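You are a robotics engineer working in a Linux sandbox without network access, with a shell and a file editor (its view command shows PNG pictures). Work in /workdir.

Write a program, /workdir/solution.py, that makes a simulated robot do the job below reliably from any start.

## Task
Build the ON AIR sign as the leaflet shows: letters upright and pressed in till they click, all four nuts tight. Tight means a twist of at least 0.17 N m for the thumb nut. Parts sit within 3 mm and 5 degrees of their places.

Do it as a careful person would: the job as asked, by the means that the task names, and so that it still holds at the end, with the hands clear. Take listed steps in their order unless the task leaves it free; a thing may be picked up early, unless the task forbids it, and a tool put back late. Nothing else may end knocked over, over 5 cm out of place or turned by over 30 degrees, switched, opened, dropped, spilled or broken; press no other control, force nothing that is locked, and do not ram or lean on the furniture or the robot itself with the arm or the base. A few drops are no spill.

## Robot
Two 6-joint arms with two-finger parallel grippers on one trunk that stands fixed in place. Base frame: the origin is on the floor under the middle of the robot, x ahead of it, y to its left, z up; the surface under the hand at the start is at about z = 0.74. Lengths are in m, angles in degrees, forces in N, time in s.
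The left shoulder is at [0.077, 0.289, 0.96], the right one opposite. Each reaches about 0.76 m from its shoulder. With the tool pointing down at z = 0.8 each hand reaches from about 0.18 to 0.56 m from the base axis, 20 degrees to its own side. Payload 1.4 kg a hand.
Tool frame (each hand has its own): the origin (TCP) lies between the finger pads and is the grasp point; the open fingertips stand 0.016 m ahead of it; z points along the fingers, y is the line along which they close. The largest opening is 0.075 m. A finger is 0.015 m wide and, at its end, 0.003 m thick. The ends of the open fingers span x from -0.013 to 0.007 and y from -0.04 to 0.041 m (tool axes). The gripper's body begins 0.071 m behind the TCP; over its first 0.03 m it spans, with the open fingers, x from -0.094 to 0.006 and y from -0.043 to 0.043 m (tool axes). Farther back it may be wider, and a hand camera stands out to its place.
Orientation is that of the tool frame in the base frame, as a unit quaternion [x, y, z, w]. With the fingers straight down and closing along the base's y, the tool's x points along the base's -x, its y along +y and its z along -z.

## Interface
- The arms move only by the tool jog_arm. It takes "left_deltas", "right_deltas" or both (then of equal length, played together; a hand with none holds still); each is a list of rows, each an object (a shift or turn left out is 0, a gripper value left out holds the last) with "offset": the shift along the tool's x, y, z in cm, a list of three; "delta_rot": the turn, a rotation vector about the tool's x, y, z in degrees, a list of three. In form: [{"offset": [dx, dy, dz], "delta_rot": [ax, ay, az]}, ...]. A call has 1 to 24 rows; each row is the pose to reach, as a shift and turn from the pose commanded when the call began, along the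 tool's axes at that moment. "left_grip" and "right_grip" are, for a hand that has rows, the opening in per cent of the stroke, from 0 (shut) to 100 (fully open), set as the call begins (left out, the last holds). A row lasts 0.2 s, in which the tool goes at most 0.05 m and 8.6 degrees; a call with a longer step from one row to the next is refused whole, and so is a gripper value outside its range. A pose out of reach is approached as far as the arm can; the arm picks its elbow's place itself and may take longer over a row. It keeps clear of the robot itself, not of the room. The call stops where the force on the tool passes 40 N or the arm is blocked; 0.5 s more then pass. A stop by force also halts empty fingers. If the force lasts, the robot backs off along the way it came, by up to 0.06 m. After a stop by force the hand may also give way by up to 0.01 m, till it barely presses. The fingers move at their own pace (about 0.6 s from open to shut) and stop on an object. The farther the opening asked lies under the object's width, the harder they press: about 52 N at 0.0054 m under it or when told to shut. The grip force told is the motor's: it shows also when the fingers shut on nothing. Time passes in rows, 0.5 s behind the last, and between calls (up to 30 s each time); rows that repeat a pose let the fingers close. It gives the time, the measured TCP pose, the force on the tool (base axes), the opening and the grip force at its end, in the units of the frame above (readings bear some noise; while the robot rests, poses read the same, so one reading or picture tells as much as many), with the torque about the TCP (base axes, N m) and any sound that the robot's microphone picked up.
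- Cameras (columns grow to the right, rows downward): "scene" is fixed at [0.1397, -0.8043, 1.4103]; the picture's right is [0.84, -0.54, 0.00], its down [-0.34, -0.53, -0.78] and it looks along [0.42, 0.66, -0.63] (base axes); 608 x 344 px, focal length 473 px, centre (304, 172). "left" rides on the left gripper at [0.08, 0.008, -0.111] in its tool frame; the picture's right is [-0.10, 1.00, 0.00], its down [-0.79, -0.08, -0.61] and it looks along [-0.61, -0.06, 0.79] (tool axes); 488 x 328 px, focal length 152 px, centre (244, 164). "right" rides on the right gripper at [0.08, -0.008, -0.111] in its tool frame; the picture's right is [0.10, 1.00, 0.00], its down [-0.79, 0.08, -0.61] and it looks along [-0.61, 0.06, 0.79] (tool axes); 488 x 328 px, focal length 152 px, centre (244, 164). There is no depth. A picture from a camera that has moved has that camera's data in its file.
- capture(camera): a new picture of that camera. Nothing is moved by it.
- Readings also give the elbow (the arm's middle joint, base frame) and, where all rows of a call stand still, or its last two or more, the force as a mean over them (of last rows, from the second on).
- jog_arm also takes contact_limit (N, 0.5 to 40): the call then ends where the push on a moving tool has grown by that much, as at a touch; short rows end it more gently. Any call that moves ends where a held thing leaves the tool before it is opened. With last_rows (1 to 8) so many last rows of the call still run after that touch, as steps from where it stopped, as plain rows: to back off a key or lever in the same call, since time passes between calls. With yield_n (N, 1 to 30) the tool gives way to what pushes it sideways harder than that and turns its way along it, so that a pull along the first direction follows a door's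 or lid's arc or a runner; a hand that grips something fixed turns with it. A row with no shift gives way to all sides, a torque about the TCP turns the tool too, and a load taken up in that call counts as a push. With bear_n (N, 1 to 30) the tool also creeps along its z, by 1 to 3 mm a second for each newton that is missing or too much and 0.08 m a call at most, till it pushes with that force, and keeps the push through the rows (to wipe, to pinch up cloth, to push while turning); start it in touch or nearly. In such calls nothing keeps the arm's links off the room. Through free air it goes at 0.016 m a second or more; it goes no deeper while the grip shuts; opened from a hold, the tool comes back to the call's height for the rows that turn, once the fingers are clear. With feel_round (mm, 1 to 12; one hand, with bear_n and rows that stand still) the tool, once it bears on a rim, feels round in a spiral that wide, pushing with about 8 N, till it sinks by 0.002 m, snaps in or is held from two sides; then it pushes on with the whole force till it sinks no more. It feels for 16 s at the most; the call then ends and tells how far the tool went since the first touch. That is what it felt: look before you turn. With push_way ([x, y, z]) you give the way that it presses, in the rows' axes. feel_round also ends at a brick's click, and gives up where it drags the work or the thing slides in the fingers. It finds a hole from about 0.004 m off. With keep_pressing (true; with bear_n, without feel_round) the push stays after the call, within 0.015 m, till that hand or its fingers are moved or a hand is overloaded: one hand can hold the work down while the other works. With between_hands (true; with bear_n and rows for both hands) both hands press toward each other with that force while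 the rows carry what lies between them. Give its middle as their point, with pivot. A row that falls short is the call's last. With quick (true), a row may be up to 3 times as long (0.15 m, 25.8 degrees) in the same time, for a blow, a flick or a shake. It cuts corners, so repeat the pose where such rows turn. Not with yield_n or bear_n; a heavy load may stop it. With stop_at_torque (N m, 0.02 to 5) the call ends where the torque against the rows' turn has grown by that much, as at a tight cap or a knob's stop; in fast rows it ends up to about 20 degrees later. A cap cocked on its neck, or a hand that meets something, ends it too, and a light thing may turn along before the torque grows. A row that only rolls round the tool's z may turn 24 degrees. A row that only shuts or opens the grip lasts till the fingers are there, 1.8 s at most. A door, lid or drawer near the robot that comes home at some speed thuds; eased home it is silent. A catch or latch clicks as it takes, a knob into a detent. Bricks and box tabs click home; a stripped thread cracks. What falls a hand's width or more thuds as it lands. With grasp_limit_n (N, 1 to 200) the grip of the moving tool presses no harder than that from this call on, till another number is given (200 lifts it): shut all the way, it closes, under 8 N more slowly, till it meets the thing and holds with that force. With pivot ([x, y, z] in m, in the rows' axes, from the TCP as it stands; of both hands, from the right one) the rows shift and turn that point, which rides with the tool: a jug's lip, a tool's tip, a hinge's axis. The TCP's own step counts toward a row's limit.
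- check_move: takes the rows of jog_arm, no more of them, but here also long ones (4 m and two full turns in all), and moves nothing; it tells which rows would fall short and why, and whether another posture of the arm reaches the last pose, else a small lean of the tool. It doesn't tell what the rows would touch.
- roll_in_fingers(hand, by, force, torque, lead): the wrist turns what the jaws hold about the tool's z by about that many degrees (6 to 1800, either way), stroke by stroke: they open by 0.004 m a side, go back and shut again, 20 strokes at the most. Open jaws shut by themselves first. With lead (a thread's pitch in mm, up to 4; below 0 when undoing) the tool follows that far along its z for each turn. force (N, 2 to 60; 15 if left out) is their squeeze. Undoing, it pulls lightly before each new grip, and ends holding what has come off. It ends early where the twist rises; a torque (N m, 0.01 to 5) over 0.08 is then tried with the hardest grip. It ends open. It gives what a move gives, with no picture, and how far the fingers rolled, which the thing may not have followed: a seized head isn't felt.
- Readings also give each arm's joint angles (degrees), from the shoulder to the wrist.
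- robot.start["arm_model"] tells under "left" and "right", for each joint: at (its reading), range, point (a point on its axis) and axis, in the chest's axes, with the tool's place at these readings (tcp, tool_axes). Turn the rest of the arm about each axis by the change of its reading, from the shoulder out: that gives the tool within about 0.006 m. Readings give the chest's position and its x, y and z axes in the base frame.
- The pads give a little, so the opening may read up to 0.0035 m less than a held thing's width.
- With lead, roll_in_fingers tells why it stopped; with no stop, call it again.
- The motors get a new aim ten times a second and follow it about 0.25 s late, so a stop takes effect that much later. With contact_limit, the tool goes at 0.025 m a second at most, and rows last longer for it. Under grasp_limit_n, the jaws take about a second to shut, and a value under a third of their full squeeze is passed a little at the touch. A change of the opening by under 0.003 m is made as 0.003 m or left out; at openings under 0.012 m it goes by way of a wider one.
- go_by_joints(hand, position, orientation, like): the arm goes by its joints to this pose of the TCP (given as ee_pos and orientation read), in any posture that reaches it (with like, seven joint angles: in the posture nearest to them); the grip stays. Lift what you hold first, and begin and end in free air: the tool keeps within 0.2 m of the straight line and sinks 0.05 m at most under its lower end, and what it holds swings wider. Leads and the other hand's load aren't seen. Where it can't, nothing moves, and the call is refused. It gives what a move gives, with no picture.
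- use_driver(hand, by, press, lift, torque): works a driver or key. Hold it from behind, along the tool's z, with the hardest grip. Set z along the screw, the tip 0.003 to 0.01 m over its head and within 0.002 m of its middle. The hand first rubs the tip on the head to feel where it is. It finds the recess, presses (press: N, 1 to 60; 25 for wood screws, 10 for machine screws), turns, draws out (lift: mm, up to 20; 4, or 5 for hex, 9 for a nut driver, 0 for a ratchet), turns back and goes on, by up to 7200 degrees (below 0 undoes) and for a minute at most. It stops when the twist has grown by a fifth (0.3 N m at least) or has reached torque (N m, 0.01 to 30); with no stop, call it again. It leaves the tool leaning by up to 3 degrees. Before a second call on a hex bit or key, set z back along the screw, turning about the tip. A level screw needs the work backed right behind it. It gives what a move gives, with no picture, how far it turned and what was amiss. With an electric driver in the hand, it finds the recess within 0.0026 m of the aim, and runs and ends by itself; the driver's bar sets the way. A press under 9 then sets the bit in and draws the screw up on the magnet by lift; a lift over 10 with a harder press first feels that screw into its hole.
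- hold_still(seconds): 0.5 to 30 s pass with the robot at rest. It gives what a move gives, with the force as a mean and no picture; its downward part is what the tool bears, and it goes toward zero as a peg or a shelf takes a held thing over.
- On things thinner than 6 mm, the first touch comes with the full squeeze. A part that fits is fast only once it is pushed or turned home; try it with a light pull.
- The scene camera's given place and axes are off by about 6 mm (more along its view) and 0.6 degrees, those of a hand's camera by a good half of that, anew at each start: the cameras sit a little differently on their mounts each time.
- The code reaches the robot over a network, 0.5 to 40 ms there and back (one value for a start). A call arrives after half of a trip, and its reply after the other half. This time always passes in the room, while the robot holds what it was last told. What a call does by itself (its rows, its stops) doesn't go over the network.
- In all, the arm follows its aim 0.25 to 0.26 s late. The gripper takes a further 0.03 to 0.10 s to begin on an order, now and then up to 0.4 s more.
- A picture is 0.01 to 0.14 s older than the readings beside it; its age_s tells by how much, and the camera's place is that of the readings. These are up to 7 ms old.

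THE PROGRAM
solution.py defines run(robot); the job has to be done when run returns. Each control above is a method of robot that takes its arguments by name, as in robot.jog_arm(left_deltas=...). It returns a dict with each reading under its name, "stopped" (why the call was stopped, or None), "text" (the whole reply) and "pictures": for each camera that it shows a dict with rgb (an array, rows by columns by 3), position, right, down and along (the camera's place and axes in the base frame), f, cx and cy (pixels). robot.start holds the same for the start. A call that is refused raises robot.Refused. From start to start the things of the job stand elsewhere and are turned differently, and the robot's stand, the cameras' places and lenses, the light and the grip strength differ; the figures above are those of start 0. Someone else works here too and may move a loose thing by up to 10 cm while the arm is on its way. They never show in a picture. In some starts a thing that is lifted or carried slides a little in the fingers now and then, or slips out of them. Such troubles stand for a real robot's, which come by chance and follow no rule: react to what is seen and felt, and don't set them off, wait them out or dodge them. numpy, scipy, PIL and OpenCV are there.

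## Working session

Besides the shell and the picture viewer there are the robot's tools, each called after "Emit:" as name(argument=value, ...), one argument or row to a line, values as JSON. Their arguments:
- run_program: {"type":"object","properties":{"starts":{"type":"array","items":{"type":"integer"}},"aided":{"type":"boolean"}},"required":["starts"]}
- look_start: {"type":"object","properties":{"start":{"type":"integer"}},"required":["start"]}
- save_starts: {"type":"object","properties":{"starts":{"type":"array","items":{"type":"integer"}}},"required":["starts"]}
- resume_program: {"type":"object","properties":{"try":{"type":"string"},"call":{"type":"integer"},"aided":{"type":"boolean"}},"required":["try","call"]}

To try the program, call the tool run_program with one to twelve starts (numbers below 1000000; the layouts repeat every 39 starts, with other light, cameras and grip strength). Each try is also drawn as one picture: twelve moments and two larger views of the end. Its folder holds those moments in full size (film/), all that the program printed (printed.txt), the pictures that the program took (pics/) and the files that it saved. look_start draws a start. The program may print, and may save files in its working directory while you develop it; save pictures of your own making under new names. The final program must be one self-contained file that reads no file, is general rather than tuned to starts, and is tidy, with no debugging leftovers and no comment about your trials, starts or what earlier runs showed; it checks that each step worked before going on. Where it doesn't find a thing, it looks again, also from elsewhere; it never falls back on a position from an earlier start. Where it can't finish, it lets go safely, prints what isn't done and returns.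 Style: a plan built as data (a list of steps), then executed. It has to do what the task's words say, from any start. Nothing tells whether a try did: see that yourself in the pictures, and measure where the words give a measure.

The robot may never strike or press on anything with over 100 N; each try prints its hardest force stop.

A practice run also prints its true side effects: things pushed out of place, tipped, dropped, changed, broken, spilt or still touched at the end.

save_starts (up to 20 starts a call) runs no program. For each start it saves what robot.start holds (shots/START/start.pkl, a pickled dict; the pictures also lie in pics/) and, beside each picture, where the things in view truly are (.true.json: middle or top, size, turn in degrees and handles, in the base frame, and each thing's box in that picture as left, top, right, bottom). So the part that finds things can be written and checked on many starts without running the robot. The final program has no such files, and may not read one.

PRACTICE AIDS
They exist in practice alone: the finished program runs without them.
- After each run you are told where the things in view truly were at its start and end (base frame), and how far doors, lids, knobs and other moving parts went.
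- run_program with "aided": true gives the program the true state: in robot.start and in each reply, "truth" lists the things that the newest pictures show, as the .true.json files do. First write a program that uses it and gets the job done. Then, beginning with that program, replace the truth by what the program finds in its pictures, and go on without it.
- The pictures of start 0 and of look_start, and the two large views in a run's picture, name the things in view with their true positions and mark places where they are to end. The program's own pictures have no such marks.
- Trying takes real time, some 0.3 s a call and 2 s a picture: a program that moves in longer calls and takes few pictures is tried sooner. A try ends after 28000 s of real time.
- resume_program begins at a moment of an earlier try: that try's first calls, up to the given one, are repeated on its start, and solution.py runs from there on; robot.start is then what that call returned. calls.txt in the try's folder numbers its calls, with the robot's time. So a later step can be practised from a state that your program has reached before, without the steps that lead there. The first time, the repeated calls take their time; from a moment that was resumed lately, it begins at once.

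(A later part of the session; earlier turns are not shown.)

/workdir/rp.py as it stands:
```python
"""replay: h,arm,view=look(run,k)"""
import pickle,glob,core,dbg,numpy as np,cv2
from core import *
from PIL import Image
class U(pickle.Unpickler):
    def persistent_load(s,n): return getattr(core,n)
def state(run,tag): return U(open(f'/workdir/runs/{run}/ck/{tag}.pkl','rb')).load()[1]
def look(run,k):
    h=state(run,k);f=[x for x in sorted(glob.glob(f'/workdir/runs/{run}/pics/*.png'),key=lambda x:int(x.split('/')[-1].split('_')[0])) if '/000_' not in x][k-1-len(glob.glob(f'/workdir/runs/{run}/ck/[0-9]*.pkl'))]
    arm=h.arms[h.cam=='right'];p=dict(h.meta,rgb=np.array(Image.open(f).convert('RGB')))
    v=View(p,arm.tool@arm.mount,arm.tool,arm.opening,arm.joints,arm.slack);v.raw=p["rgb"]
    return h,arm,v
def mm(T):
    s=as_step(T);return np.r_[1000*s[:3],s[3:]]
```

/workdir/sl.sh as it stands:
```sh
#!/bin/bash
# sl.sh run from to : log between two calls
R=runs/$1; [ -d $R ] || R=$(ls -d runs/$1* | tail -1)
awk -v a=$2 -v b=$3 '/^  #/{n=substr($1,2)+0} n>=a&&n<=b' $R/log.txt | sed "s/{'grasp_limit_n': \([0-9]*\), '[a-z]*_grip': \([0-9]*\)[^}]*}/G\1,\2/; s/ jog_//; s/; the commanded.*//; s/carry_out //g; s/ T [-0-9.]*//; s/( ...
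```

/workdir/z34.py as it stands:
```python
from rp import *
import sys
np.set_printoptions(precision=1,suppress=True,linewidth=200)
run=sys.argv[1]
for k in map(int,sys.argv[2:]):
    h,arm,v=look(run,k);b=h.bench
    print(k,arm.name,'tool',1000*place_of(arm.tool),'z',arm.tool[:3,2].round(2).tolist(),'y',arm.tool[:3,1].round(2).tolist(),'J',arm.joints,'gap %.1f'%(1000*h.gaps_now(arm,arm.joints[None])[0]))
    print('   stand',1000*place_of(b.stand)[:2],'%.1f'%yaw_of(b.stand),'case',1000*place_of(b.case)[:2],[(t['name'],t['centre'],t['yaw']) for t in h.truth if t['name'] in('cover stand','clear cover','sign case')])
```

View /workdir/v/a.png

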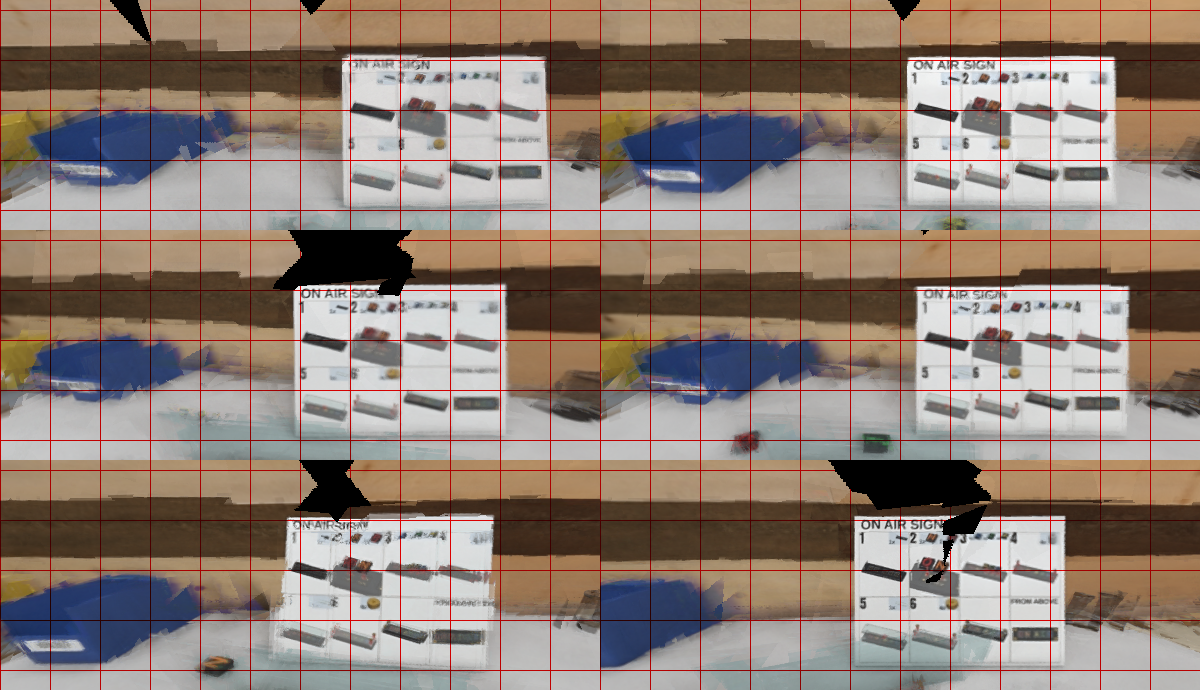

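```bash
cd /workdir && ./sl.sh 059_start8 186 196 200 | cut -c1-200| head -16; grep -A1 "SETBACK the I is not\|SETBACK no I" runs/059_start8/log.txt | grep -c . ; grep "RECOVERED" runs/059_start8/log.txt | grep -o "('I[^)]*)" | tr '\n' ' '; echo; n=$(grep -o "CHECKPOINT s10 [0-9]*" runs/059_start5/log.txt | cut -d' ' -f3); awk '/STEP 10/{f=1} f' runs/059_start5/log.txt | grep -v "LOOK\|RECOVERED\|CHECKP\|SEE_STR" | sed 's/ jog_//; s/ T [-0-9.]*//; s/{[^}]*}/G/' | tr -s ' ' | awk '/capture/{printf "(pic %s) ",$3;next}{print}' | grep -n "" | sed -n '1,9p;36,46p;72,90p' | cut -c1-220
```

```text
 #186 302.1 r n=14 [ 278.4 -421.8 927.7] F [1.89, -0.81, 0.09] w 0.0 
 #187 306.5 l n=19 [581.1 39.1 798.1] F [-3.1, 0.5, -0.1] w 0.0572 
 #188 307.8 l n=1 G200,80 [589.2 36.2 811. ] F [0.08, -0.2, 0.05] w 0.0601 
(pic 39) LOOK case [ 1.07 4.89 1.38 -0.28] 
 #190 310.0 l n=4 [599. 36.6 840.3] F [-1.07, 0.14, -0.8] w 0.0601 
(pic 40) LOOK case [ 0.01 1.01 1.25 -0.08] 
 #192 312.2 l n=4 [608.5 37.1 795.9] F [-7.0, 2.7, -0.3] w 0.0601 
 #193 313.7 l n=6 [590.8 40.2 769.9] F [5.0, 0.1, 1.5] w 0.0601 stopped in row 5 (left hand): the force on the tool passed its limit at 40 N (the readings are from after the stop)
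SETBACK the arm was stopped on its way down < g touch g alight go
CHECKPOINT r193 193
 #194 315.4 l n=6 [596.7 39.6 824.9] F [4.7, -2.1, 0.1] w 0.0601 
 #195 319.8 l n=19 [290.6 418.5 931.7] F [1.62, 0.63, 0.42] w 0.0601 
 #196 321.5 l n=6 [267.4 398.5 922.9] F [1.55, 0.53, 0.66] w 0.0601 
11
('I', [602, 58], 1) ('I', [587, 52], 8) ('I', [586, 54], 15) ('I', [585, 53], 3) ('I', [584, 54], 6) ('I', [594, 83], 1) ('I', [586, 55], 5) 
1:=====STEP 10 lay the cover over the studs cpu 129 real 836 sim 1182.9
2:COVERWAY left [ 0. -46.72 0. 29.58 110.4 110.4 ] 0
3: #718 1185.7 r n=9 [ 284. -428.2 929.4] F [-1.11, 0.03, -1.08] w 0.0228 
4: #719 1190.0 l n=19 [509.6 -61.7 893.4] F [-3.92, 1.89, -0.89] w 0.0363 
5: #720 1193.4 r n=14 [ 578.4 -151.9 915.9] F [-4.95, -1.15, -0.75] w 0.0228 
6:(pic 188) SETBACK the cover has been moved < run carry_out carry_out fit_cover_on_studs take_cover
7: #722 1197.1 r n=14 [ 285.4 -430. 929.9] F [1.57, -0.61, 0.3] w 0.0228 
8: #723 1201.4 l n=19 [273.6 423.1 930.2] F [1.21, 0.59, 0.62] w 0.0363 
9: #724 1202.7 l n=4 [258.7 419. 927.8] F [1.24, 0.47, 0.31] w 0.0363 
36:(pic 207)  #768 1283.9 l n=12 [273.6 422.6 929. ] F [1.37, 0.56, 0.13] w 0.0363 
37: #769 1285.5 r n=5 [ 293.2 -420.5 931.8] F [1.17, -0.76, 0.85] w 0.0356 
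38:(pic 208)  #771 1287.7 r n=8 [ 484. -434.9 921.6] F [-2.85, 1.09, -0.81] w 0.0356 
39:(pic 209)  #773 1289.9 r n=8 [ 597.6 -265.4 928.7] F [-0.29, 0.38, 0.87] w 0.0356 
40:(pic 210)  #775 1292.1 r n=8 [564.1 -96. 938.6] F [-3.73, -0.78, -1.19] w 0.0356 
41:(pic 211)  #777 1295.1 r n=12 [ 414. -134. 921.4] F [1.81, 1.08, 0.25] w 0.0356 
42:(pic 212)  #779 1299.0 r n=16 [400.8 -56. 933. ] F [-2.49, -1.86, -0.69] w 0.0356 
43:(pic 213)  #781 1302.4 r n=14 [ 283.9 -426.9 926.3] F [1.12, -0.57, 0.16] w 0.0356 
44:COVERWAY right [ 20. -46. 0. -90. -0. -0.] 0
45: #782 1311.0 r n=18 [503.8 -65.7 894.4] F [-1.72, -0.57, -0.33] w 0.0356 
46: #783 1314.4 l n=14 [500.9 122.4 900.9] F [-1.97, 0.35, -0.4] w 0.0363 
```

```bash
cd /workdir && cat sim.py lay.py; python3 z34.py 059_start8 39 40 2>&1 | tail -4;  python3 z34.py 059_start5 187 188 189 201 202 214 215 2>&1 | cut -c1-330 | tail -14
```

```text
"""offline Hands from a true layout"""
from core import *
from lay import layout
import types
np.set_printoptions(precision=1,suppress=True,linewidth=220)
NAMES=dict(zip('ONAIR',['red letter tile','orange letter tile','yellow letter tile','green letter tile','blue letter tile']))|{'sleeve':'spacer sleeve','nut':'thumb nut'}
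def P(t): return shift(*t['centre'][:2],TABLE)@turn(Z,t['yaw'])
def hands(s):
    st={}
    for n in SIDES: st|={n+'_orientation':[0,1,0,0],n+'_ee_pos':[.3,.3*SIDES[n],.95],n+'_gripper_width':.075,n+'_wrist_force':[0,0,0],n+'_ft_torque':[0,0,0]}
    h=Hands(types.SimpleNamespace(start=st));b=h.bench;L=layout(s)
    for a in h.arms: a.joints=lookout(a,*LOOKOUTS[0])
    b.case=P(L['sign case'][0]);b.stand=P(L['clear cover'][0])
    b.loose=[Part(k,P(t),1,2) for k,n in NAMES.items() for t in L[n]]
    b.depth=max([p.pose[0,3] for p in b.loose]+[carry(b.stand,COVER)[:,0].max()])
    b.bare=np.mgrid[.2:.7:.02,-.55:.55:.02].reshape(2,-1).T
    return h
def before_cover(h):
    b=h.bench;b.loose=[p for p in b.loose if p.kind=='nut']
    b.fitted=[Part(k,shift(x,0,POCKET_FLOOR)) for k,x in POCKETS.items()]+[Part('sleeve',shift(*xy,CASE_TOP)) for xy in STUDS]
    return h
import json,numpy as np
def layout(s):
    T={}
    for c in ['scene','left','right']:
        for t in json.load(open(f'/workdir/shots/{s}/pics/000_{c}.true.json'))['things']:
            T[(t['name'],tuple(t['centre']))]=t
    by={}
    for (n,c),t in T.items(): by.setdefault(n,[]).append(t)
    return by
if __name__=='__main__':
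  B={'L':np.array([.06,.3]),'R':np.array([.06,-.3])}
  def rr(p): return np.linalg.norm(np.array(p[:2])-B['L']),np.linalg.norm(np.array(p[:2])-B['R'])
  f=lambda p:'%2.0f/%2.0f'%tuple(100*x for x in rr(p))
  m=lambda p:'%2.0f%s'%(100*min(rr(p)),'LR'[int(np.argmin(rr(p)))])
  for s in range(39):
    by=layout(s);c=by['sign case'][0];a=np.radians(c['yaw']);u=np.array([np.cos(a),np.sin(a)]);v=np.array([-u[1],u[0]]);C=np.array(c['centre'][:2])
    print('%2d'%s,'%4.0f'%c['yaw'],'pock',' '.join(f(C+u*x) for x in[-.117,-.067,.017,.067,.117]),'| stud',' '.join(m(C+u*x+v*y) for x in[-.163,.163] for y in[-.038,.038]),'| tile',' '.join(m(by[k+' letter tile'][0]['centre']) for k in['red','orange','yellow','green','blue']),'| slv',' '.join(m(t['centre']) for t in by['spacer sleeve']),'| nut',' '.join(m(t['centre']) for t in by['thumb nut']),'| cov',f(by['clear cover'][0]['centre']))
39 left tool [588.4  47.6 799.3] z [0.01, -0.29, -0.96] y [-1.0, -0.08, 0.01] J [ 17.9  70.8  38.5  58.4  72.6 113.4] gap 13.2
   stand [513.9  15. ] 94.4 case [399.9 -76.5] [('sign case', [0.401, -0.079, 0.768], -90.0), ('clear cover', [0.514, 0.013, 0.802], -86.0), ('cover stand', [0.514, 0.013, 0.752], -86.0)]
40 left tool [597.5  59.9 829. ] z [0.07, -0.3, -0.95] y [-0.99, -0.1, -0.04] J [ 17.7  68.9  36.2  59.6  73.  112.9] gap 20.0
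   stand [513.9  15. ] 94.4 case [403.  -70.2] [('sign case', [0.401, -0.079, 0.768], -90.0), ('clear cover', [0.514, 0.013, 0.802], -86.0), ('cover stand', [0.514, 0.013, 0.752], -86.0)]
187 right tool [ 324.1 -250.2  819.7] z [0.0, 0.0, -1.0] y [-0.31, 0.95, 0.0] J [ 13.1  17.1 123.4  34.8  90.8  -3.9] gap 9.9
   stand [511.3 -55.8] 112.1 case [352.8 -87.4] [('sign case', [0.355, -0.085, 0.768], -87.0), ('clear cover', [0.512, -0.054, 0.802], -67.0), ('cover stand', [0.512, -0.055, 0.752], -67.0)]
188 right tool [ 574.6 -165.4  910.6] z [0.25, 0.14, -0.96] y [-0.5, 0.87, -0.01] J [ 16.   58.8  31.4  68.3  86.9 -12.8] gap 20.0
   stand [511.3 -55.8] 112.1 case [352.8 -87.4] [('sign case', [0.355, -0.085, 0.768], -87.0), ('clear cover', [0.51, -0.054, 0.802], -67.0), ('cover stand', [0.512, -0.055, 0.752], -67.0)]
189 left tool [263.7 417.  929.3] z [-0.02, -0.0, -1.0] y [-0.02, 1.0, 0.0] J [-25.8   2.2 114.6  64.2  91.4 -21.8] gap 20.0
   stand [540.7  44.7] 113.1 case [352.8 -87.4] [('sign case', [0.355, -0.085, 0.768], -87.0), ('clear cover', [0.507, -0.056, 0.802], -67.0)]
201 left tool [501.6 125.4 897.5] z [0.26, -0.01, -0.97] y [0.0, 1.0, -0.01] J [21.2 43.1 63.6 58.7 95.5 23.7] gap 19.6
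   stand [501.6 -61. ] 112.3 case [354.5 -86.9] [('sign case', [0.355, -0.085, 0.768], -87.0), ('clear cover', [0.507, -0.056, 0.802], -67.0), ('cover stand', [0.512, -0.055, 0.752], -67.0)]
202 left tool [269.9 391.1 929.3] z [-0.01, -0.0, -1.0] y [-0.13, 0.99, -0.0] J [-21.5   1.1 115.6  63.7  91.  -10.7] gap 20.0
   stand [501.6 -61. ] 112.3 case [354.5 -86.9] [('sign case', [0.355, -0.085, 0.768], -87.0), ('clear cover', [0.507, -0.056, 0.802], -67.0)]
214 left tool [500.3 121.  901.6] z [0.27, -0.01, -0.96] y [0.01, 1.0, -0.01] J [21.8 42.7 63.3 58.8 95.8 23.8] gap 20.0
   stand [500.8 -62.7] 111.9 case [353.8 -86.6] [('sign case', [0.355, -0.085, 0.768], -87.0), ('clear cover', [0.507, -0.056, 0.802], -67.0), ('cover stand', [0.512, -0.055, 0.752], -67.0)]
215 left tool [356.8  17.7 940.2] z [-0.0, -0.0, -1.0] y [-0.49, 0.87, -0.0] J [37.6 34.5 68.7 76.7 90.  70.1] gap 20.0
   stand [499.3 -58.9] 112.4 case [353.8 -86.6] [('sign case', [0.355, -0.085, 0.768], -87.0), ('clear cover', [0.357, -0.087, 0.833], -85.0), ('cover stand', [0.498, -0.06, 0.752], -67.0)]
```

```bash
cd /workdir; wc -l src/*; cat src/a_geometry.py
```

```text
   270 src/a_geometry.py
   501 src/b_vision.py
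   297 src/c_arm.py
   173 src/d_bench.py
   128 src/e_route.py
   489 src/f_hands.py
   223 src/g_cover.py
    51 src/h_steps.py
    77 src/i_nuts.py
    43 src/z_plan.py
  2252 total
"""Builds the ON AIR sign: five letter tiles, four sleeves, the clear cover, four thumb nuts.

The hand cameras first calibrate both arms on the sign case and find the parts. Each part is then
picked, measured in the fingers, set on its place by sight and feel, and checked.
Poses are 4 x 4 matrices in the base frame; lengths are in metres and angles in degrees.
"""
import functools
import itertools
from dataclasses import dataclass

import cv2
import numpy as np
from scipy import ndimage, spatial, special
from scipy.spatial.transform import Rotation

# ---------------------------------------------------------------------------------------------
# Poses
# ---------------------------------------------------------------------------------------------

X, Y, Z = 0, 1, 2


def turn(axis, degrees):
    """The pose (or poses) turned about one of the axes."""
    angle = np.radians(degrees)
    pose = np.zeros(np.shape(angle) + (4, 4))
    i, j = (axis + 1) % 3, (axis + 2) % 3
    pose[..., axis, axis] = pose[..., 3, 3] = 1.0
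    pose[..., i, i] = pose[..., j, j] = np.cos(angle)
    pose[..., j, i], pose[..., i, j] = np.sin(angle), -np.sin(angle)
    return pose


def shift(x=0.0, y=0.0, z=0.0):
    pose = np.eye(4)
    pose[:3, 3] = x, y, z
    return pose


def frame(rotation, position):
    pose = shift(*position)
    pose[:3, :3] = rotation
    return pose


def small_motion(step):
    """The pose for three shifts followed by a rotation vector in degrees."""
    return frame(Rotation.from_rotvec(step[3:], degrees=True).as_matrix(), step[:3])


def as_step(pose):
    """The inverse of small_motion, for one pose or several."""
    rotation = Rotation.from_matrix(pose[..., :3, :3]).as_rotvec(degrees=True)
    return np.concatenate([pose[..., :3, 3], rotation], axis=-1)


def inverse(pose):
    return np.linalg.inv(pose)


def carry(pose, points):
    """Points given in the frame of a pose (or of several), in the outer frame."""
    return np.asarray(points) @ np.swapaxes(pose[..., :3, :3], -1, -2) + (
        pose[..., None, :3, 3] if pose.ndim > 2 else pose[:3, 3])


def place_of(pose):
    return pose[..., :3, 3]


def yaw_of(pose):
    return np.degrees(np.arctan2(pose[1, 0], pose[0, 0]))


def lean_of(pose):
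    """How far the z axis of a pose (or of several) leans from the vertical."""
    return np.degrees(np.arccos(np.clip(pose[..., 2, 2], -1, 1)))


def wrapped(degrees, period=360.0):
    return (degrees + period / 2) % period - period / 2


def norm(vectors):
    return np.linalg.norm(vectors, axis=-1)


def flat_gap(a, b):
    """The distance between two poses, seen from above."""
    return norm(a[:2, 3] - b[:2, 3])


def between(a, b, count):
    """Poses in even steps from a (left out) to b."""
    step = as_step(inverse(a) @ b)
    return np.array([a @ small_motion(step * (i + 1) / count) for i in range(count)])


def box_corners(low, high):
    return np.array(list(itertools.product(*zip(low, high))), float)


def circle(radius, z, count=24):
    angle = np.linspace(0, 2 * np.pi, count, endpoint=False)
    return np.c_[radius * np.cos(angle), radius * np.sin(angle), np.full(count, z)]


def along(line, spacing):
    """Points about `spacing` apart on a polyline, and the line's direction at each."""
    points, directions = [], []
    for a, b in zip(line[:-1], line[1:]):
        count = max(1, round(norm(b - a) / spacing))
        points.append(a + np.outer((np.arange(count) + 0.5) / count, b - a))
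        directions.append(np.tile((b - a) / (norm(b - a) + 1e-12), (count, 1)))
    return np.vstack(points), np.vstack(directions)


# ---------------------------------------------------------------------------------------------
# The kit. Each part's origin is under its middle; x runs along the words, y up the letters.
# ---------------------------------------------------------------------------------------------

TABLE, TABLE_EDGE = 0.74, 0.175
CASE_TOP = 0.022
CASE = box_corners((-0.180, -0.054, 0.0043), (0.180, 0.054, CASE_TOP))
POCKET_FLOOR = 0.018
POCKETS = {"O": -0.116, "N": -0.064, "A": 0.012, "I": 0.064, "R": 0.116}
PADS = np.array([(x, y, 0.0181) for x in (-0.00836, 0.00836) for y in (-0.0132, 0.0132)])
PAD_WIDTH = 0.008
STUDS = [(x, y) for x in (-0.162, 0.162) for y in (0.036, -0.036)]
STUD_TOP = 0.057
STUD_RADIUS = 0.003
THREAD_START, THREAD_PITCH = 0.052, 0.001

TILE_HEIGHT = 0.014
TILE = box_corners((-0.021, -0.026, 0), (0.021, 0.026, TILE_HEIGHT))
TUBE_HEIGHT = 0.0169
TUBE_WIDTH = 0.0052
STROKES_MM = {
    "O": [[(12 * np.cos(a), 18 * np.sin(a)) for a in np.linspace(0, 2 * np.pi, 25)]],
    "N": [[(-11, -18), (-11, 18), (11, -18), (11, 18)]],
    "A": [[(-13, -18), (0, 18), (13, -18)], [(-8.5, -6), (8.5, -6)]],
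    "I": [[(0, -18), (0, 18)], [(-8, 18), (8, 18)], [(-8, -18), (8, -18)]],
    "R": [[(-11, -18), (-11, 18), (2, 18), (8, 15.5), (11, 9), (8, 2), (2, -1), (-11, -1)],
          [(-1, -1), (11, -18)]],
}
STROKES = {letter: [np.c_[np.array(line) / 1000, np.full(len(line), TUBE_HEIGHT)] for line in lines]
           for letter, lines in STROKES_MM.items()}
SAME_UPSIDE_DOWN = "ONI"
LETTER_COLOURS = {"O": (0.95, 0.37, 0.37), "N": (1.05, 0.65, 0.35), "A": (1.12, 1.03, 0.42),
                  "I": (0.43, 0.87, 0.52), "R": (0.40, 0.68, 1.09)}
BRASS = (1.0, 0.65, 0.15)


@dataclass(frozen=True)
class Ring:
    """A round part with a bore; below `waist` it narrows to a collar."""
    radius: float
    height: float
    bore: float
    waist: float = 0.0


RINGS = {"sleeve": Ring(0.009, 0.020, 0.0035), "nut": Ring(0.0123, 0.015, 0.003, 0.004)}

COVER_THICKNESS = 0.005
COVER_WEIGHT = 2.3
COVER = box_corners((-0.180, -0.054, -COVER_THICKNESS / 2), (0.180, 0.054, COVER_THICKNESS / 2))
PANE = box_corners((-0.1755, -0.0495, COVER_THICKNESS / 2), (0.1755, 0.0495, COVER_THICKNESS / 2))[::2]
BORDER = [box_corners((*low, COVER[0, 2]), (*high, COVER[-1, 2])) * (sign, sign, 1) for sign in (-1, 1)
          for low, high in (((-0.18, 0.049), (0.18, 0.054)), ((0.175, -0.054), (0.18, 0.054)))]
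COVER_IN_STAND = shift(z=0.062) @ turn(X, -90)
COVER_SEAT = CASE_TOP + RINGS["sleeve"].height
NUT_SEAT = 0.046
STAND = box_corners((-0.102, -0.028, 0), (0.102, 0.028, 0.024))

# ---------------------------------------------------------------------------------------------
# The arms as built. Joints: base, shoulder, elbow, wrist pitch, wrist yaw, wrist roll.
# ---------------------------------------------------------------------------------------------

SIDES = {"left": 1.0, "right": -1.0}
UPPER_ARM, FOREARM, WRIST, HAND = (0, 0, 0.264), (0.245, 0, 0.06), (0, 0, -0.074), (-0.044, 0, -0.1663)
JOINT_LOW = np.array([-100.0, -88, 19, -88, 2, -118])
JOINT_HIGH = np.array([100.0, 118, 175, 88, 178, 118])
DOWN = turn(Y, 180)
STROKE = 0.075


def foot_of(side):
    return np.array([0.06, 0.3 * side, 0.96])


def forward(side, joints):
    """The tool pose, and the places of shoulder, elbow, wrist pitch and wrist yaw."""
    q = np.moveaxis(np.asarray(joints, float), -1, 0)
    shoulder = shift(*foot_of(side)) @ turn(Z, -side * q[0]) @ shift(0.02)
    elbow = shoulder @ turn(Y, q[1]) @ shift(*UPPER_ARM)
    pitch = elbow @ turn(Y, q[2] - 90) @ shift(*FOREARM)
    yaw = pitch @ turn(Y, q[3] - 90) @ shift(*WRIST)
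    tool = yaw @ turn(X, side * (q[4] - 90)) @ turn(Z, side * q[5]) @ shift(*HAND) @ DOWN
    return tool, np.stack([place_of(link) for link in (shoulder, elbow, pitch, yaw)], axis=-2)


def backward(side, tool):
    """The joint angles for a tool pose (or several); NaN where it is out of reach."""
    wrist = tool @ DOWN @ inverse(shift(*HAND))
    x, y, z = np.moveaxis(place_of(wrist) - foot_of(side), -1, 0)
    heading = np.degrees(np.arctan2(y, x))
    local = turn(Z, -heading) @ wrist
    yaw = np.arcsin(np.clip(-local[..., 1, 2], -1, 1))
    pitch = np.arctan2(local[..., 0, 2], local[..., 2, 2])
    roll = np.arctan2(local[..., 1, 0], local[..., 1, 1])
    out, up = np.hypot(x, y) - 0.02 - WRIST[2] * np.sin(pitch), z - WRIST[2] * np.cos(pitch)
    upper, fore = norm(UPPER_ARM), norm(FOREARM)
    cosine = (out ** 2 + up ** 2 - upper ** 2 - fore ** 2) / (2 * upper * fore)
    bend = np.arccos(np.where(np.abs(cosine) < 1, cosine, np.nan))
    shoulder = np.degrees(np.arctan2(out, up) - np.arctan2(fore * np.sin(bend), upper + fore * cosine))
    elbow = np.degrees(bend + np.arctan2(FOREARM[2], FOREARM[0]))
    return np.stack([-side * heading, shoulder, elbow, np.degrees(pitch) - shoulder - elbow + 180,
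                     90 + side * np.degrees(yaw), side * np.degrees(roll)], axis=-1)


def joint_room(joints):
    """Degrees left to the nearest joint limit; negative where a pose cannot be reached."""
    room = np.minimum(joints - JOINT_LOW, JOINT_HIGH - joints).min(axis=-1)
    return np.nan_to_num(room, nan=-99.0)


def strain(joints):
    """How awkward postures are; infinite where they cannot be taken."""
    room = joint_room(joints)
    cost = np.clip(10 - room, 0, 10) * 0.3 + np.clip(45 - joints[..., 2], 0, 30) * 0.1 + np.abs(joints[..., 5]) / 200
    return np.where(room > 2, cost, np.inf)


def gravity_load(side, joints):
    """The torque of the arm's own weight on each joint, roughly."""
    tool, links = forward(side, joints)
    shoulder, elbow, pitch, yaw = np.moveaxis(links, -2, 0)
    middles = [(shoulder + elbow) / 2, (elbow + pitch) / 2, (pitch + yaw) / 2, yaw + 0.06 * tool[..., :3, 2]]
    weights = [11.8, 9.8, 3.9, 8.8]
    heading = turn(Z, -side * np.asarray(joints)[..., 0])
    outward, across = heading[..., :3, 0], heading[..., :3, 1]
    load = np.zeros(np.shape(joints))
    for joint, pivot in enumerate((shoulder, elbow, pitch)):
        lever = sum(w * (middle - pivot) for w, middle in zip(weights[joint:], middles[joint:]))
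        load[..., joint + 1] = (lever * outward).sum(-1)
    yaw_axis = np.cross(across, (pitch - yaw) / norm(WRIST))
    load[..., 4] = side * (np.cross(middles[3] - yaw, (0, 0, -weights[3])) * yaw_axis).sum(-1)
    return load


def camera_mount(side):
    """Where the hand camera is meant to sit in the tool frame."""
    right, down, ahead = (-0.0973 * side, 0.9953, 0), (-0.787, -0.0768 * side, -0.6122), (-0.6094, -0.0598 * side, 0.7906)
    return frame(Rotation.from_matrix(np.array([right, down, ahead]).T).as_matrix(), (0.0803, 0.0079 * side, -0.1106))


# A finger's outline in the tool frame, with y counted outward from its gripping face.
FINGER_FRONT = np.array([(5.9, 3.5, 10), (6.2, 4.7, 2), (5.2, 7.4, -9), (6.5, 8.9, -17), (6.0, 14.5, -29),
                         (6.0, 20.8, -44)]) / 1000
FINGER_BACK = np.array([(-6.3, 0.2, 14), (-11.7, 0.2, 8), (-18.4, 0.2, 0), (-29.4, 1.0, -12),
                        (-39.8, 1.7, -23.5)]) / 1000
FINGER = np.array([(-8, 0, 17), (5, 0, 17), (-8, 3, 17), (5, 3, 17), (6, 22, -43), (6, 26, -71), (6, 0, -71),
                   (-94, 0, -71), (-94, 26, -71)]) / 1000
GRIPPER_BODY = box_corners((-0.094, -0.043, -0.101), (0.007, 0.043, -0.060))


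def on_finger(points, sign, opening):
    """Points of a finger's outline in the tool frame, for the finger on one side."""
    return (points + (0, opening / 2, 0)) * (1, sign, 1)
```

```bash
cd /workdir; cat src/c_arm.py
```

```text
# ---------------------------------------------------------------------------------------------
# An arm: its true pose, and moves that allow for the friction in its joints
# ---------------------------------------------------------------------------------------------

# How an arm differs from its readings: the joints' offsets, their give per N m of the arm's own weight,
# the slack in the base joint, and the misplacement of the arm's foot and of the tool.
OFFSET, GIVE, SLACK, FOOT, TOOL = slice(0, 6), slice(6, 12), 12, slice(13, 19), slice(19, 25)
FAULT_MEAN = np.r_[np.zeros(6), 0, 0.08, 0.05, 0.8, 0.8, 0, 0.1, 0.01, 0, -0.004, 0, -1.0, 0, np.zeros(6)]
FAULT_SIGMA = np.r_[1, 1, 1, 2.5, 1.5, 2.5, 1e-3, 0.06, 0.06, 0.6, 0.8, 1e-3, 0.06,
                    0.008, 0.008, 0.008, 0.7, 1.0, 0.1, 4e-4, 4e-4, 4e-4, 0.2, 0.2, 0.2]
LAG = np.array([0.11, 0.7, 0.45, 0.38, 0.18, 0.22])
STIFFNESS = np.radians([80.0, 80, 80, 10, 10, 10])
TOUCH_FORCE, FRICTION_FORCE = 2.2, 7.0
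GIVE_PER_NEWTON = 0.00011
AIM_SCATTER = 0.00085
ROW_SHIFT, ROW_TURN, ROWS = 0.044, 7.5, 24
SMALL_PART = circle(0.015, 0.01, 4)


class Setback(Exception):
    """Something went wrong that a fresh try may mend."""


class Arm:
    def __init__(self, robot, name):
        self.robot, self.name, self.side = robot, name, SIDES[name]
        self.fault = FAULT_MEAN.copy()
        self.mount = camera_mount(self.side)
        self.lead = np.zeros(6)
        self.slack = 0.0
        self.load = None
        self.heard_click = False
        self.note(robot.start)

    def hear(self, reply):
        self.heard_click |= any(sound in reply.get("text", "").partition("heard:")[2] for sound in ("snap", "click"))
        return reply

    def note(self, reply):
        """Takes in the readings of a reply."""
        reading = frame(Rotation.from_quat(reply[self.name + "_orientation"]).as_matrix(), reply[self.name + "_ee_pos"])
        self.joints = backward(self.side, reading)
        self.opening = reply[self.name + "_gripper_width"]
        self.force = np.array(reply.get(self.name + "_mean force", reply[self.name + "_wrist_force"]))
        self.twist = reply[self.name + "_ft_torque"][Z]
        self.reply = self.hear(reply)
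        return reply

    def true_pose(self, joints, fault=None, slack=None):
        """Where the tool is when the joints read so."""
        fault = self.fault if fault is None else fault
        bent = joints + fault[OFFSET] + fault[GIVE] * gravity_load(self.side, joints)
        bent[..., 0] -= fault[SLACK] * (self.slack if slack is None else slack)
        foot = shift(*foot_of(self.side))
        return foot @ small_motion(fault[FOOT]) @ inverse(foot) @ forward(self.side, bent)[0] @ small_motion(fault[TOOL])

    @property
    def tool(self):
        return self.true_pose(self.joints)

    def joints_for(self, tool, slack=0.0):
        """The readings at which the tool truly has a pose (or each of several)."""
        foot = shift(*foot_of(self.side))
        ideal = foot @ inverse(foot @ small_motion(self.fault[FOOT])) @ tool @ inverse(small_motion(self.fault[TOOL]))
        bent = backward(self.side, ideal)
        joints = bent - self.fault[OFFSET]
        for _ in range(2):
            joints = bent - self.fault[OFFSET] - self.fault[GIVE] * gravity_load(self.side, joints)
        joints[..., 0] += self.fault[SLACK] * slack
        return joints

    def jacobian(self):
        """The tool's shift and turn (base axes, radians) per radian of each joint."""
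        poses = forward(self.side, self.joints + np.vstack([np.zeros(6), 0.01 * np.eye(6)]))[0]
        turns = Rotation.from_matrix(poses[1:, :3, :3] @ poses[0, :3, :3].T).as_rotvec()
        return np.c_[place_of(poses[1:]) - place_of(poses[0]), turns].T / np.radians(0.01)

    def send(self, aims, opening=None, pace=1.0, rest=1, **options):
        """Moves the joints' aims through these values; tells whether they were all reached."""
        aim, rows = self.joints + self.lead, []
        for target in aims:
            start = rows[-1] if rows else aim
            probe = forward(self.side, np.linspace(start, target, 9))[0]
            steps = as_step(inverse(probe[:-1]) @ probe[1:])
            count = 8 * max(norm(steps[:, :3]).max() / ROW_SHIFT, norm(steps[:, 3:]).max() / ROW_TURN) / pace
            rows += list(np.linspace(start, target, int(count) + 2)[1:])
        rows += [rows[-1]] * rest
        if opening is not None:
            options[self.name + "_grip"] = float(np.clip(100 * opening / STROKE, 0, 100))
        for first in range(0, len(rows), ROWS):
            batch = np.array(rows[first:first + ROWS])
            steps = as_step(inverse(forward(self.side, aim)[0]) @ forward(self.side, batch)[0])
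            options[self.name + "_deltas"] = [{"offset": list(100 * s[:3]), "delta_rot": list(s[3:])} for s in steps]
            reply = self.note(self.robot.jog_arm(**options))
            if reply["stopped"] or "out of reach" in reply["text"]:
                self.lead = np.zeros(6)
                return False
            aim = batch[-1]
        self.lead = aim - self.joints
        return True

    def follow(self, path, trust=1.0, **options):
        """Moves the joints through these readings, each aim leading by what its joint will lag. `trust` is the
        share of the remaining error that is put down to bias, and so is allowed for from now on."""
        last, lead, aims = self.joints, self.lead, []
        for joints in path:
            moves = np.abs(joints - last) > 0.012
            lead = np.where(moves, np.sign(joints - last) * LAG, lead)
            self.slack = np.clip(self.slack + (joints[0] - last[0]) / 0.1, -1, 1) if moves[0] else self.slack
            aims += [last + lead] * bool(not aims and moves.any()) + [np.where(moves, joints, last) + lead]
            last = np.where(moves, joints, last)
        done = self.send(aims, **options)
        self.slack = np.clip(self.slack + (self.joints[0] - last[0]) / 0.1, -1, 1)
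        weight = COVER_WEIGHT if self.load and self.load.kind == "cover" else 0
        if done and abs(self.force[2] + weight) < TOUCH_FORCE and norm(self.force[:2]) < FRICTION_FORCE:
            self.lead += trust * (lead.clip(-LAG, LAG) - self.lead)
        return done

    def line(self, goal, start=None, spacing=0.012):
        """The readings along the straight way to a tool pose."""
        start = self.tool if start is None else start
        step = as_step(inverse(start) @ goal)
        return self.joints_for(between(start, goal, 1 + int(max(norm(step[:3]) / spacing, norm(step[3:]) / 6))), self.slack)

    def glide(self, goal, **options):
        path = self.line(goal)
        if joint_room(path).min() < 0:
            raise Setback("a place is out of reach")
        return self.follow(path, **options)

    def way_up(self, joints, level):
        """The postures from one straight up to a level, drawn in toward the arm's foot as far as its reach demands."""
        tool = self.true_pose(joints)
        inward = (foot_of(self.side) - place_of(tool))[:2]
        for pull in np.arange(0, 0.2, 0.01) if tool[2, 3] < level else ():
            path = self.line(shift(*(pull * inward / norm(inward)), level - tool[2, 3]) @ tool, tool)
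            if strain(path[-1]) < np.inf and joint_room(path).min() > 0:
                return np.vstack([joints, path])
        return joints[None]

    def rise(self, height):
        if height > 0:
            self.follow(self.way_up(self.joints, self.tool[2, 3] + height))

    def miss(self, goal, points=SMALL_PART):
        """How far these points on the tool lie from where a goal has them: sideways, and up or down."""
        errors = carry(self.tool, points) - carry(goal, points)
        return np.array([norm(errors[:, :2]).max(), abs(errors[:, 2].mean())])

    def grip(self, opening, force=200):
        """Opens or shuts the fingers where they are."""
        self.send([self.joints + self.lead], opening, rest=0, grasp_limit_n=force)

    def holds_load(self):
        return max(0.001, self.load.width - 0.006) < self.opening < self.load.width + 0.003

    def give_under(self, force, point):
        """How far beyond the joints their aims must lie for the tool to push so at a point."""
        wrench = np.r_[force, np.cross(point - place_of(self.tool), force)]
        return self.jacobian().T @ wrench / STIFFNESS

    def picture(self):
        picture = self.hear(self.robot.capture(camera=self.name))["pictures"][self.name]
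        return View(picture, self.tool @ self.mount, self.tool, self.opening, self.joints, self.slack)

    def aim_view(self, view):
        """Gives a view of this arm the pose that the calibration now tells."""
        view.tool = self.true_pose(view.joints, slack=view.slack)
        view.camera = view.tool @ self.mount
        return view

    def learn_mount(self, views):
        """Finds the camera's true place on the hand from the fingers in its pictures."""
        covariance = spread(0.003, 0.3)
        for view in views + views[:1]:
            fit = fit_fingers(self.aim_view(view), covariance + spread(3e-4, 0.01))
            if fit.agreed.min() >= 8:
                self.mount = inverse(fit.pose) @ view.camera
                covariance = inverse(inverse(covariance) + fit.information)


class Descent:
    """A way down to a tool pose. It rocks the tool slightly about some of its points, so that shoulder,
    elbow and wrist all keep moving: a joint that barely moves sticks, and spoils the landing."""
    HOP = 0.014
    ROCKS = np.linspace(-2.5, 2.5, 21)

    def __init__(self, arm, goal, points=SMALL_PART):
        self.arm, self.goal, self.points, self.doubt = arm, goal, points, 6.0
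        joints = arm.joints_for(goal)
        self.heading = turn(Z, -arm.side * joints[0])
        slopes = np.array([arm.joints_for(shift(*step) @ goal) - joints for step in -1e-4 * np.eye(3)]) / 1e-4
        top, hop, bottom = (arm.joints_for(self.pose(height, self.ROCKS)) for height in (0.021, self.HOP, -0.013))
        margins = (np.abs(hop - joints)[:, 1:4] / (AIM_SCATTER * norm(slopes.T)[1:4])).min(axis=1)
        merits = np.where(np.minimum(joint_room(top), joint_room(bottom)) > 1, margins.clip(max=5), -9)
        self.rock = self.ROCKS[np.argmax(merits - 0.5 * np.abs(self.ROCKS))]

    def pose(self, height, rock):
        pivot = shift(*carry(self.goal, self.points).mean(axis=0)) @ self.heading
        return shift(z=height) @ pivot @ turn(Y, rock * height / self.HOP) @ inverse(pivot) @ self.goal

    def go(self, height, trust=0.0, **options):
        joints = self.arm.joints_for(self.pose(height, self.rock), self.arm.slack)
        if joint_room(joints) < 0 or not self.arm.follow([joints], trust, **options):
            raise Setback("the arm was stopped on its way down")

    @property
    def borne(self):
        return self.arm.force[2] > TOUCH_FORCE

    @property
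    def height(self):
        """How far above the goal the tool is, allowing for its give under a push."""
        rise = carry(self.arm.tool, self.points) - carry(self.goal, self.points)
        return rise[:, 2].mean() + GIVE_PER_NEWTON * self.arm.force[2]

    def alight(self, tolerance, height=0.0):
        """Hops down to a height until it is met, sideways and vertically; tells whether it was."""
        for attempt in range(8):
            trust = self.doubt / (self.doubt + 1)
            self.doubt = trust + 0.08
            self.go(height + self.HOP)
            self.go(height, trust, pace=0.15, rest=2)
            if (self.arm.miss(self.pose(height, self.rock), self.points) < np.array(tolerance) * (1 + 0.15 * attempt)).all():
                return True
            if self.borne and self.height > height + 0.004:
                break
        return False

    def touch(self, tolerance, enough=-1.0):
        """Goes down until something bears the tool or a height is passed; returns the height reached."""
        if self.alight((tolerance, 0.004), 0.006) or not self.borne:
            for height in (-0.005, -0.009, -0.013):
                self.go(height, pace=0.08, rest=2)
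                if self.borne or self.height < enough:
                    break
            else:
                raise Setback("nothing was felt where something should be")
        return self.height


class Calibration:
    """A Kalman filter over both arms' faults and the case's x, y and yaw, fed with views of the case."""
    JITTER = spread(3e-4, 0.07)

    def __init__(self, arms):
        self.arms = arms
        self.state = np.r_[np.tile(FAULT_MEAN, len(arms)), np.zeros(3)]
        self.covariance = np.diag(np.r_[np.tile(FAULT_SIGMA, len(arms)), 1, 1, 100] ** 2)
        self.probes = np.r_[np.tile(FAULT_SIGMA, len(arms)), 1e-3, 1e-3, 0.1] * 0.01

    @staticmethod
    def case_at(state):
        return shift(*state[-3:-1], TABLE) @ turn(Z, state[-1])

    @property
    def case(self):
        return self.case_at(self.state)

    def fault_of(self, arm, state):
        return state[:-3].reshape(len(self.arms), -1)[self.arms.index(arm)]

    def loosen_case(self, distance, degrees, pose=None):
        """Allows for the case having been moved, to about a pose if one is given."""
        self.covariance[-3:, -3:] += np.diag([distance, distance, degrees]) ** 2
        if pose is not None:
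            self.state[-3:] = *place_of(pose)[:2], yaw_of(pose)

    def predict(self, arm, view, state):
        """The case in the tool's frame, its slopes by the state, and its scatter from the arm's jitter."""
        def seen(at):
            return inverse(arm.true_pose(view.joints, self.fault_of(arm, at), view.slack)) @ self.case_at(at)

        case = seen(state)
        slopes = as_step(inverse(case) @ np.array([seen(state + probe) for probe in np.diag(self.probes)])).T / self.probes
        lever = as_step(inverse(case) @ np.array([small_motion(step) for step in 1e-4 * np.eye(6)]) @ case).T / 1e-4
        return case, slopes, lever @ self.JITTER @ lever.T

    def doubt(self, arm, view):
        """The covariance of the case's pose in a view."""
        _, slopes, jitter = self.predict(arm, view, self.state)
        return slopes @ self.covariance @ slopes.T + jitter

    def update(self, arm, view, fit):
        """Learns from the case as fitted in a view, and brings the view's pose up to date."""
        measured, state = inverse(view.tool) @ fit.pose, self.state
        for _ in range(3):
            case, slopes, jitter = self.predict(arm, view, state)
            scatter = slopes @ self.covariance @ slopes.T + jitter + 2 * inverse(fit.information + 1e-3 * np.eye(6))
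            gain = self.covariance @ slopes.T @ inverse(scatter)
            state = self.state + gain @ (as_step(inverse(case) @ measured) + slopes @ (state - self.state))
        self.state, self.covariance = state, self.covariance - gain @ scatter @ gain.T
        for each in self.arms:
            each.fault = self.fault_of(each, state)
        return arm.aim_view(view).tool @ measured
```

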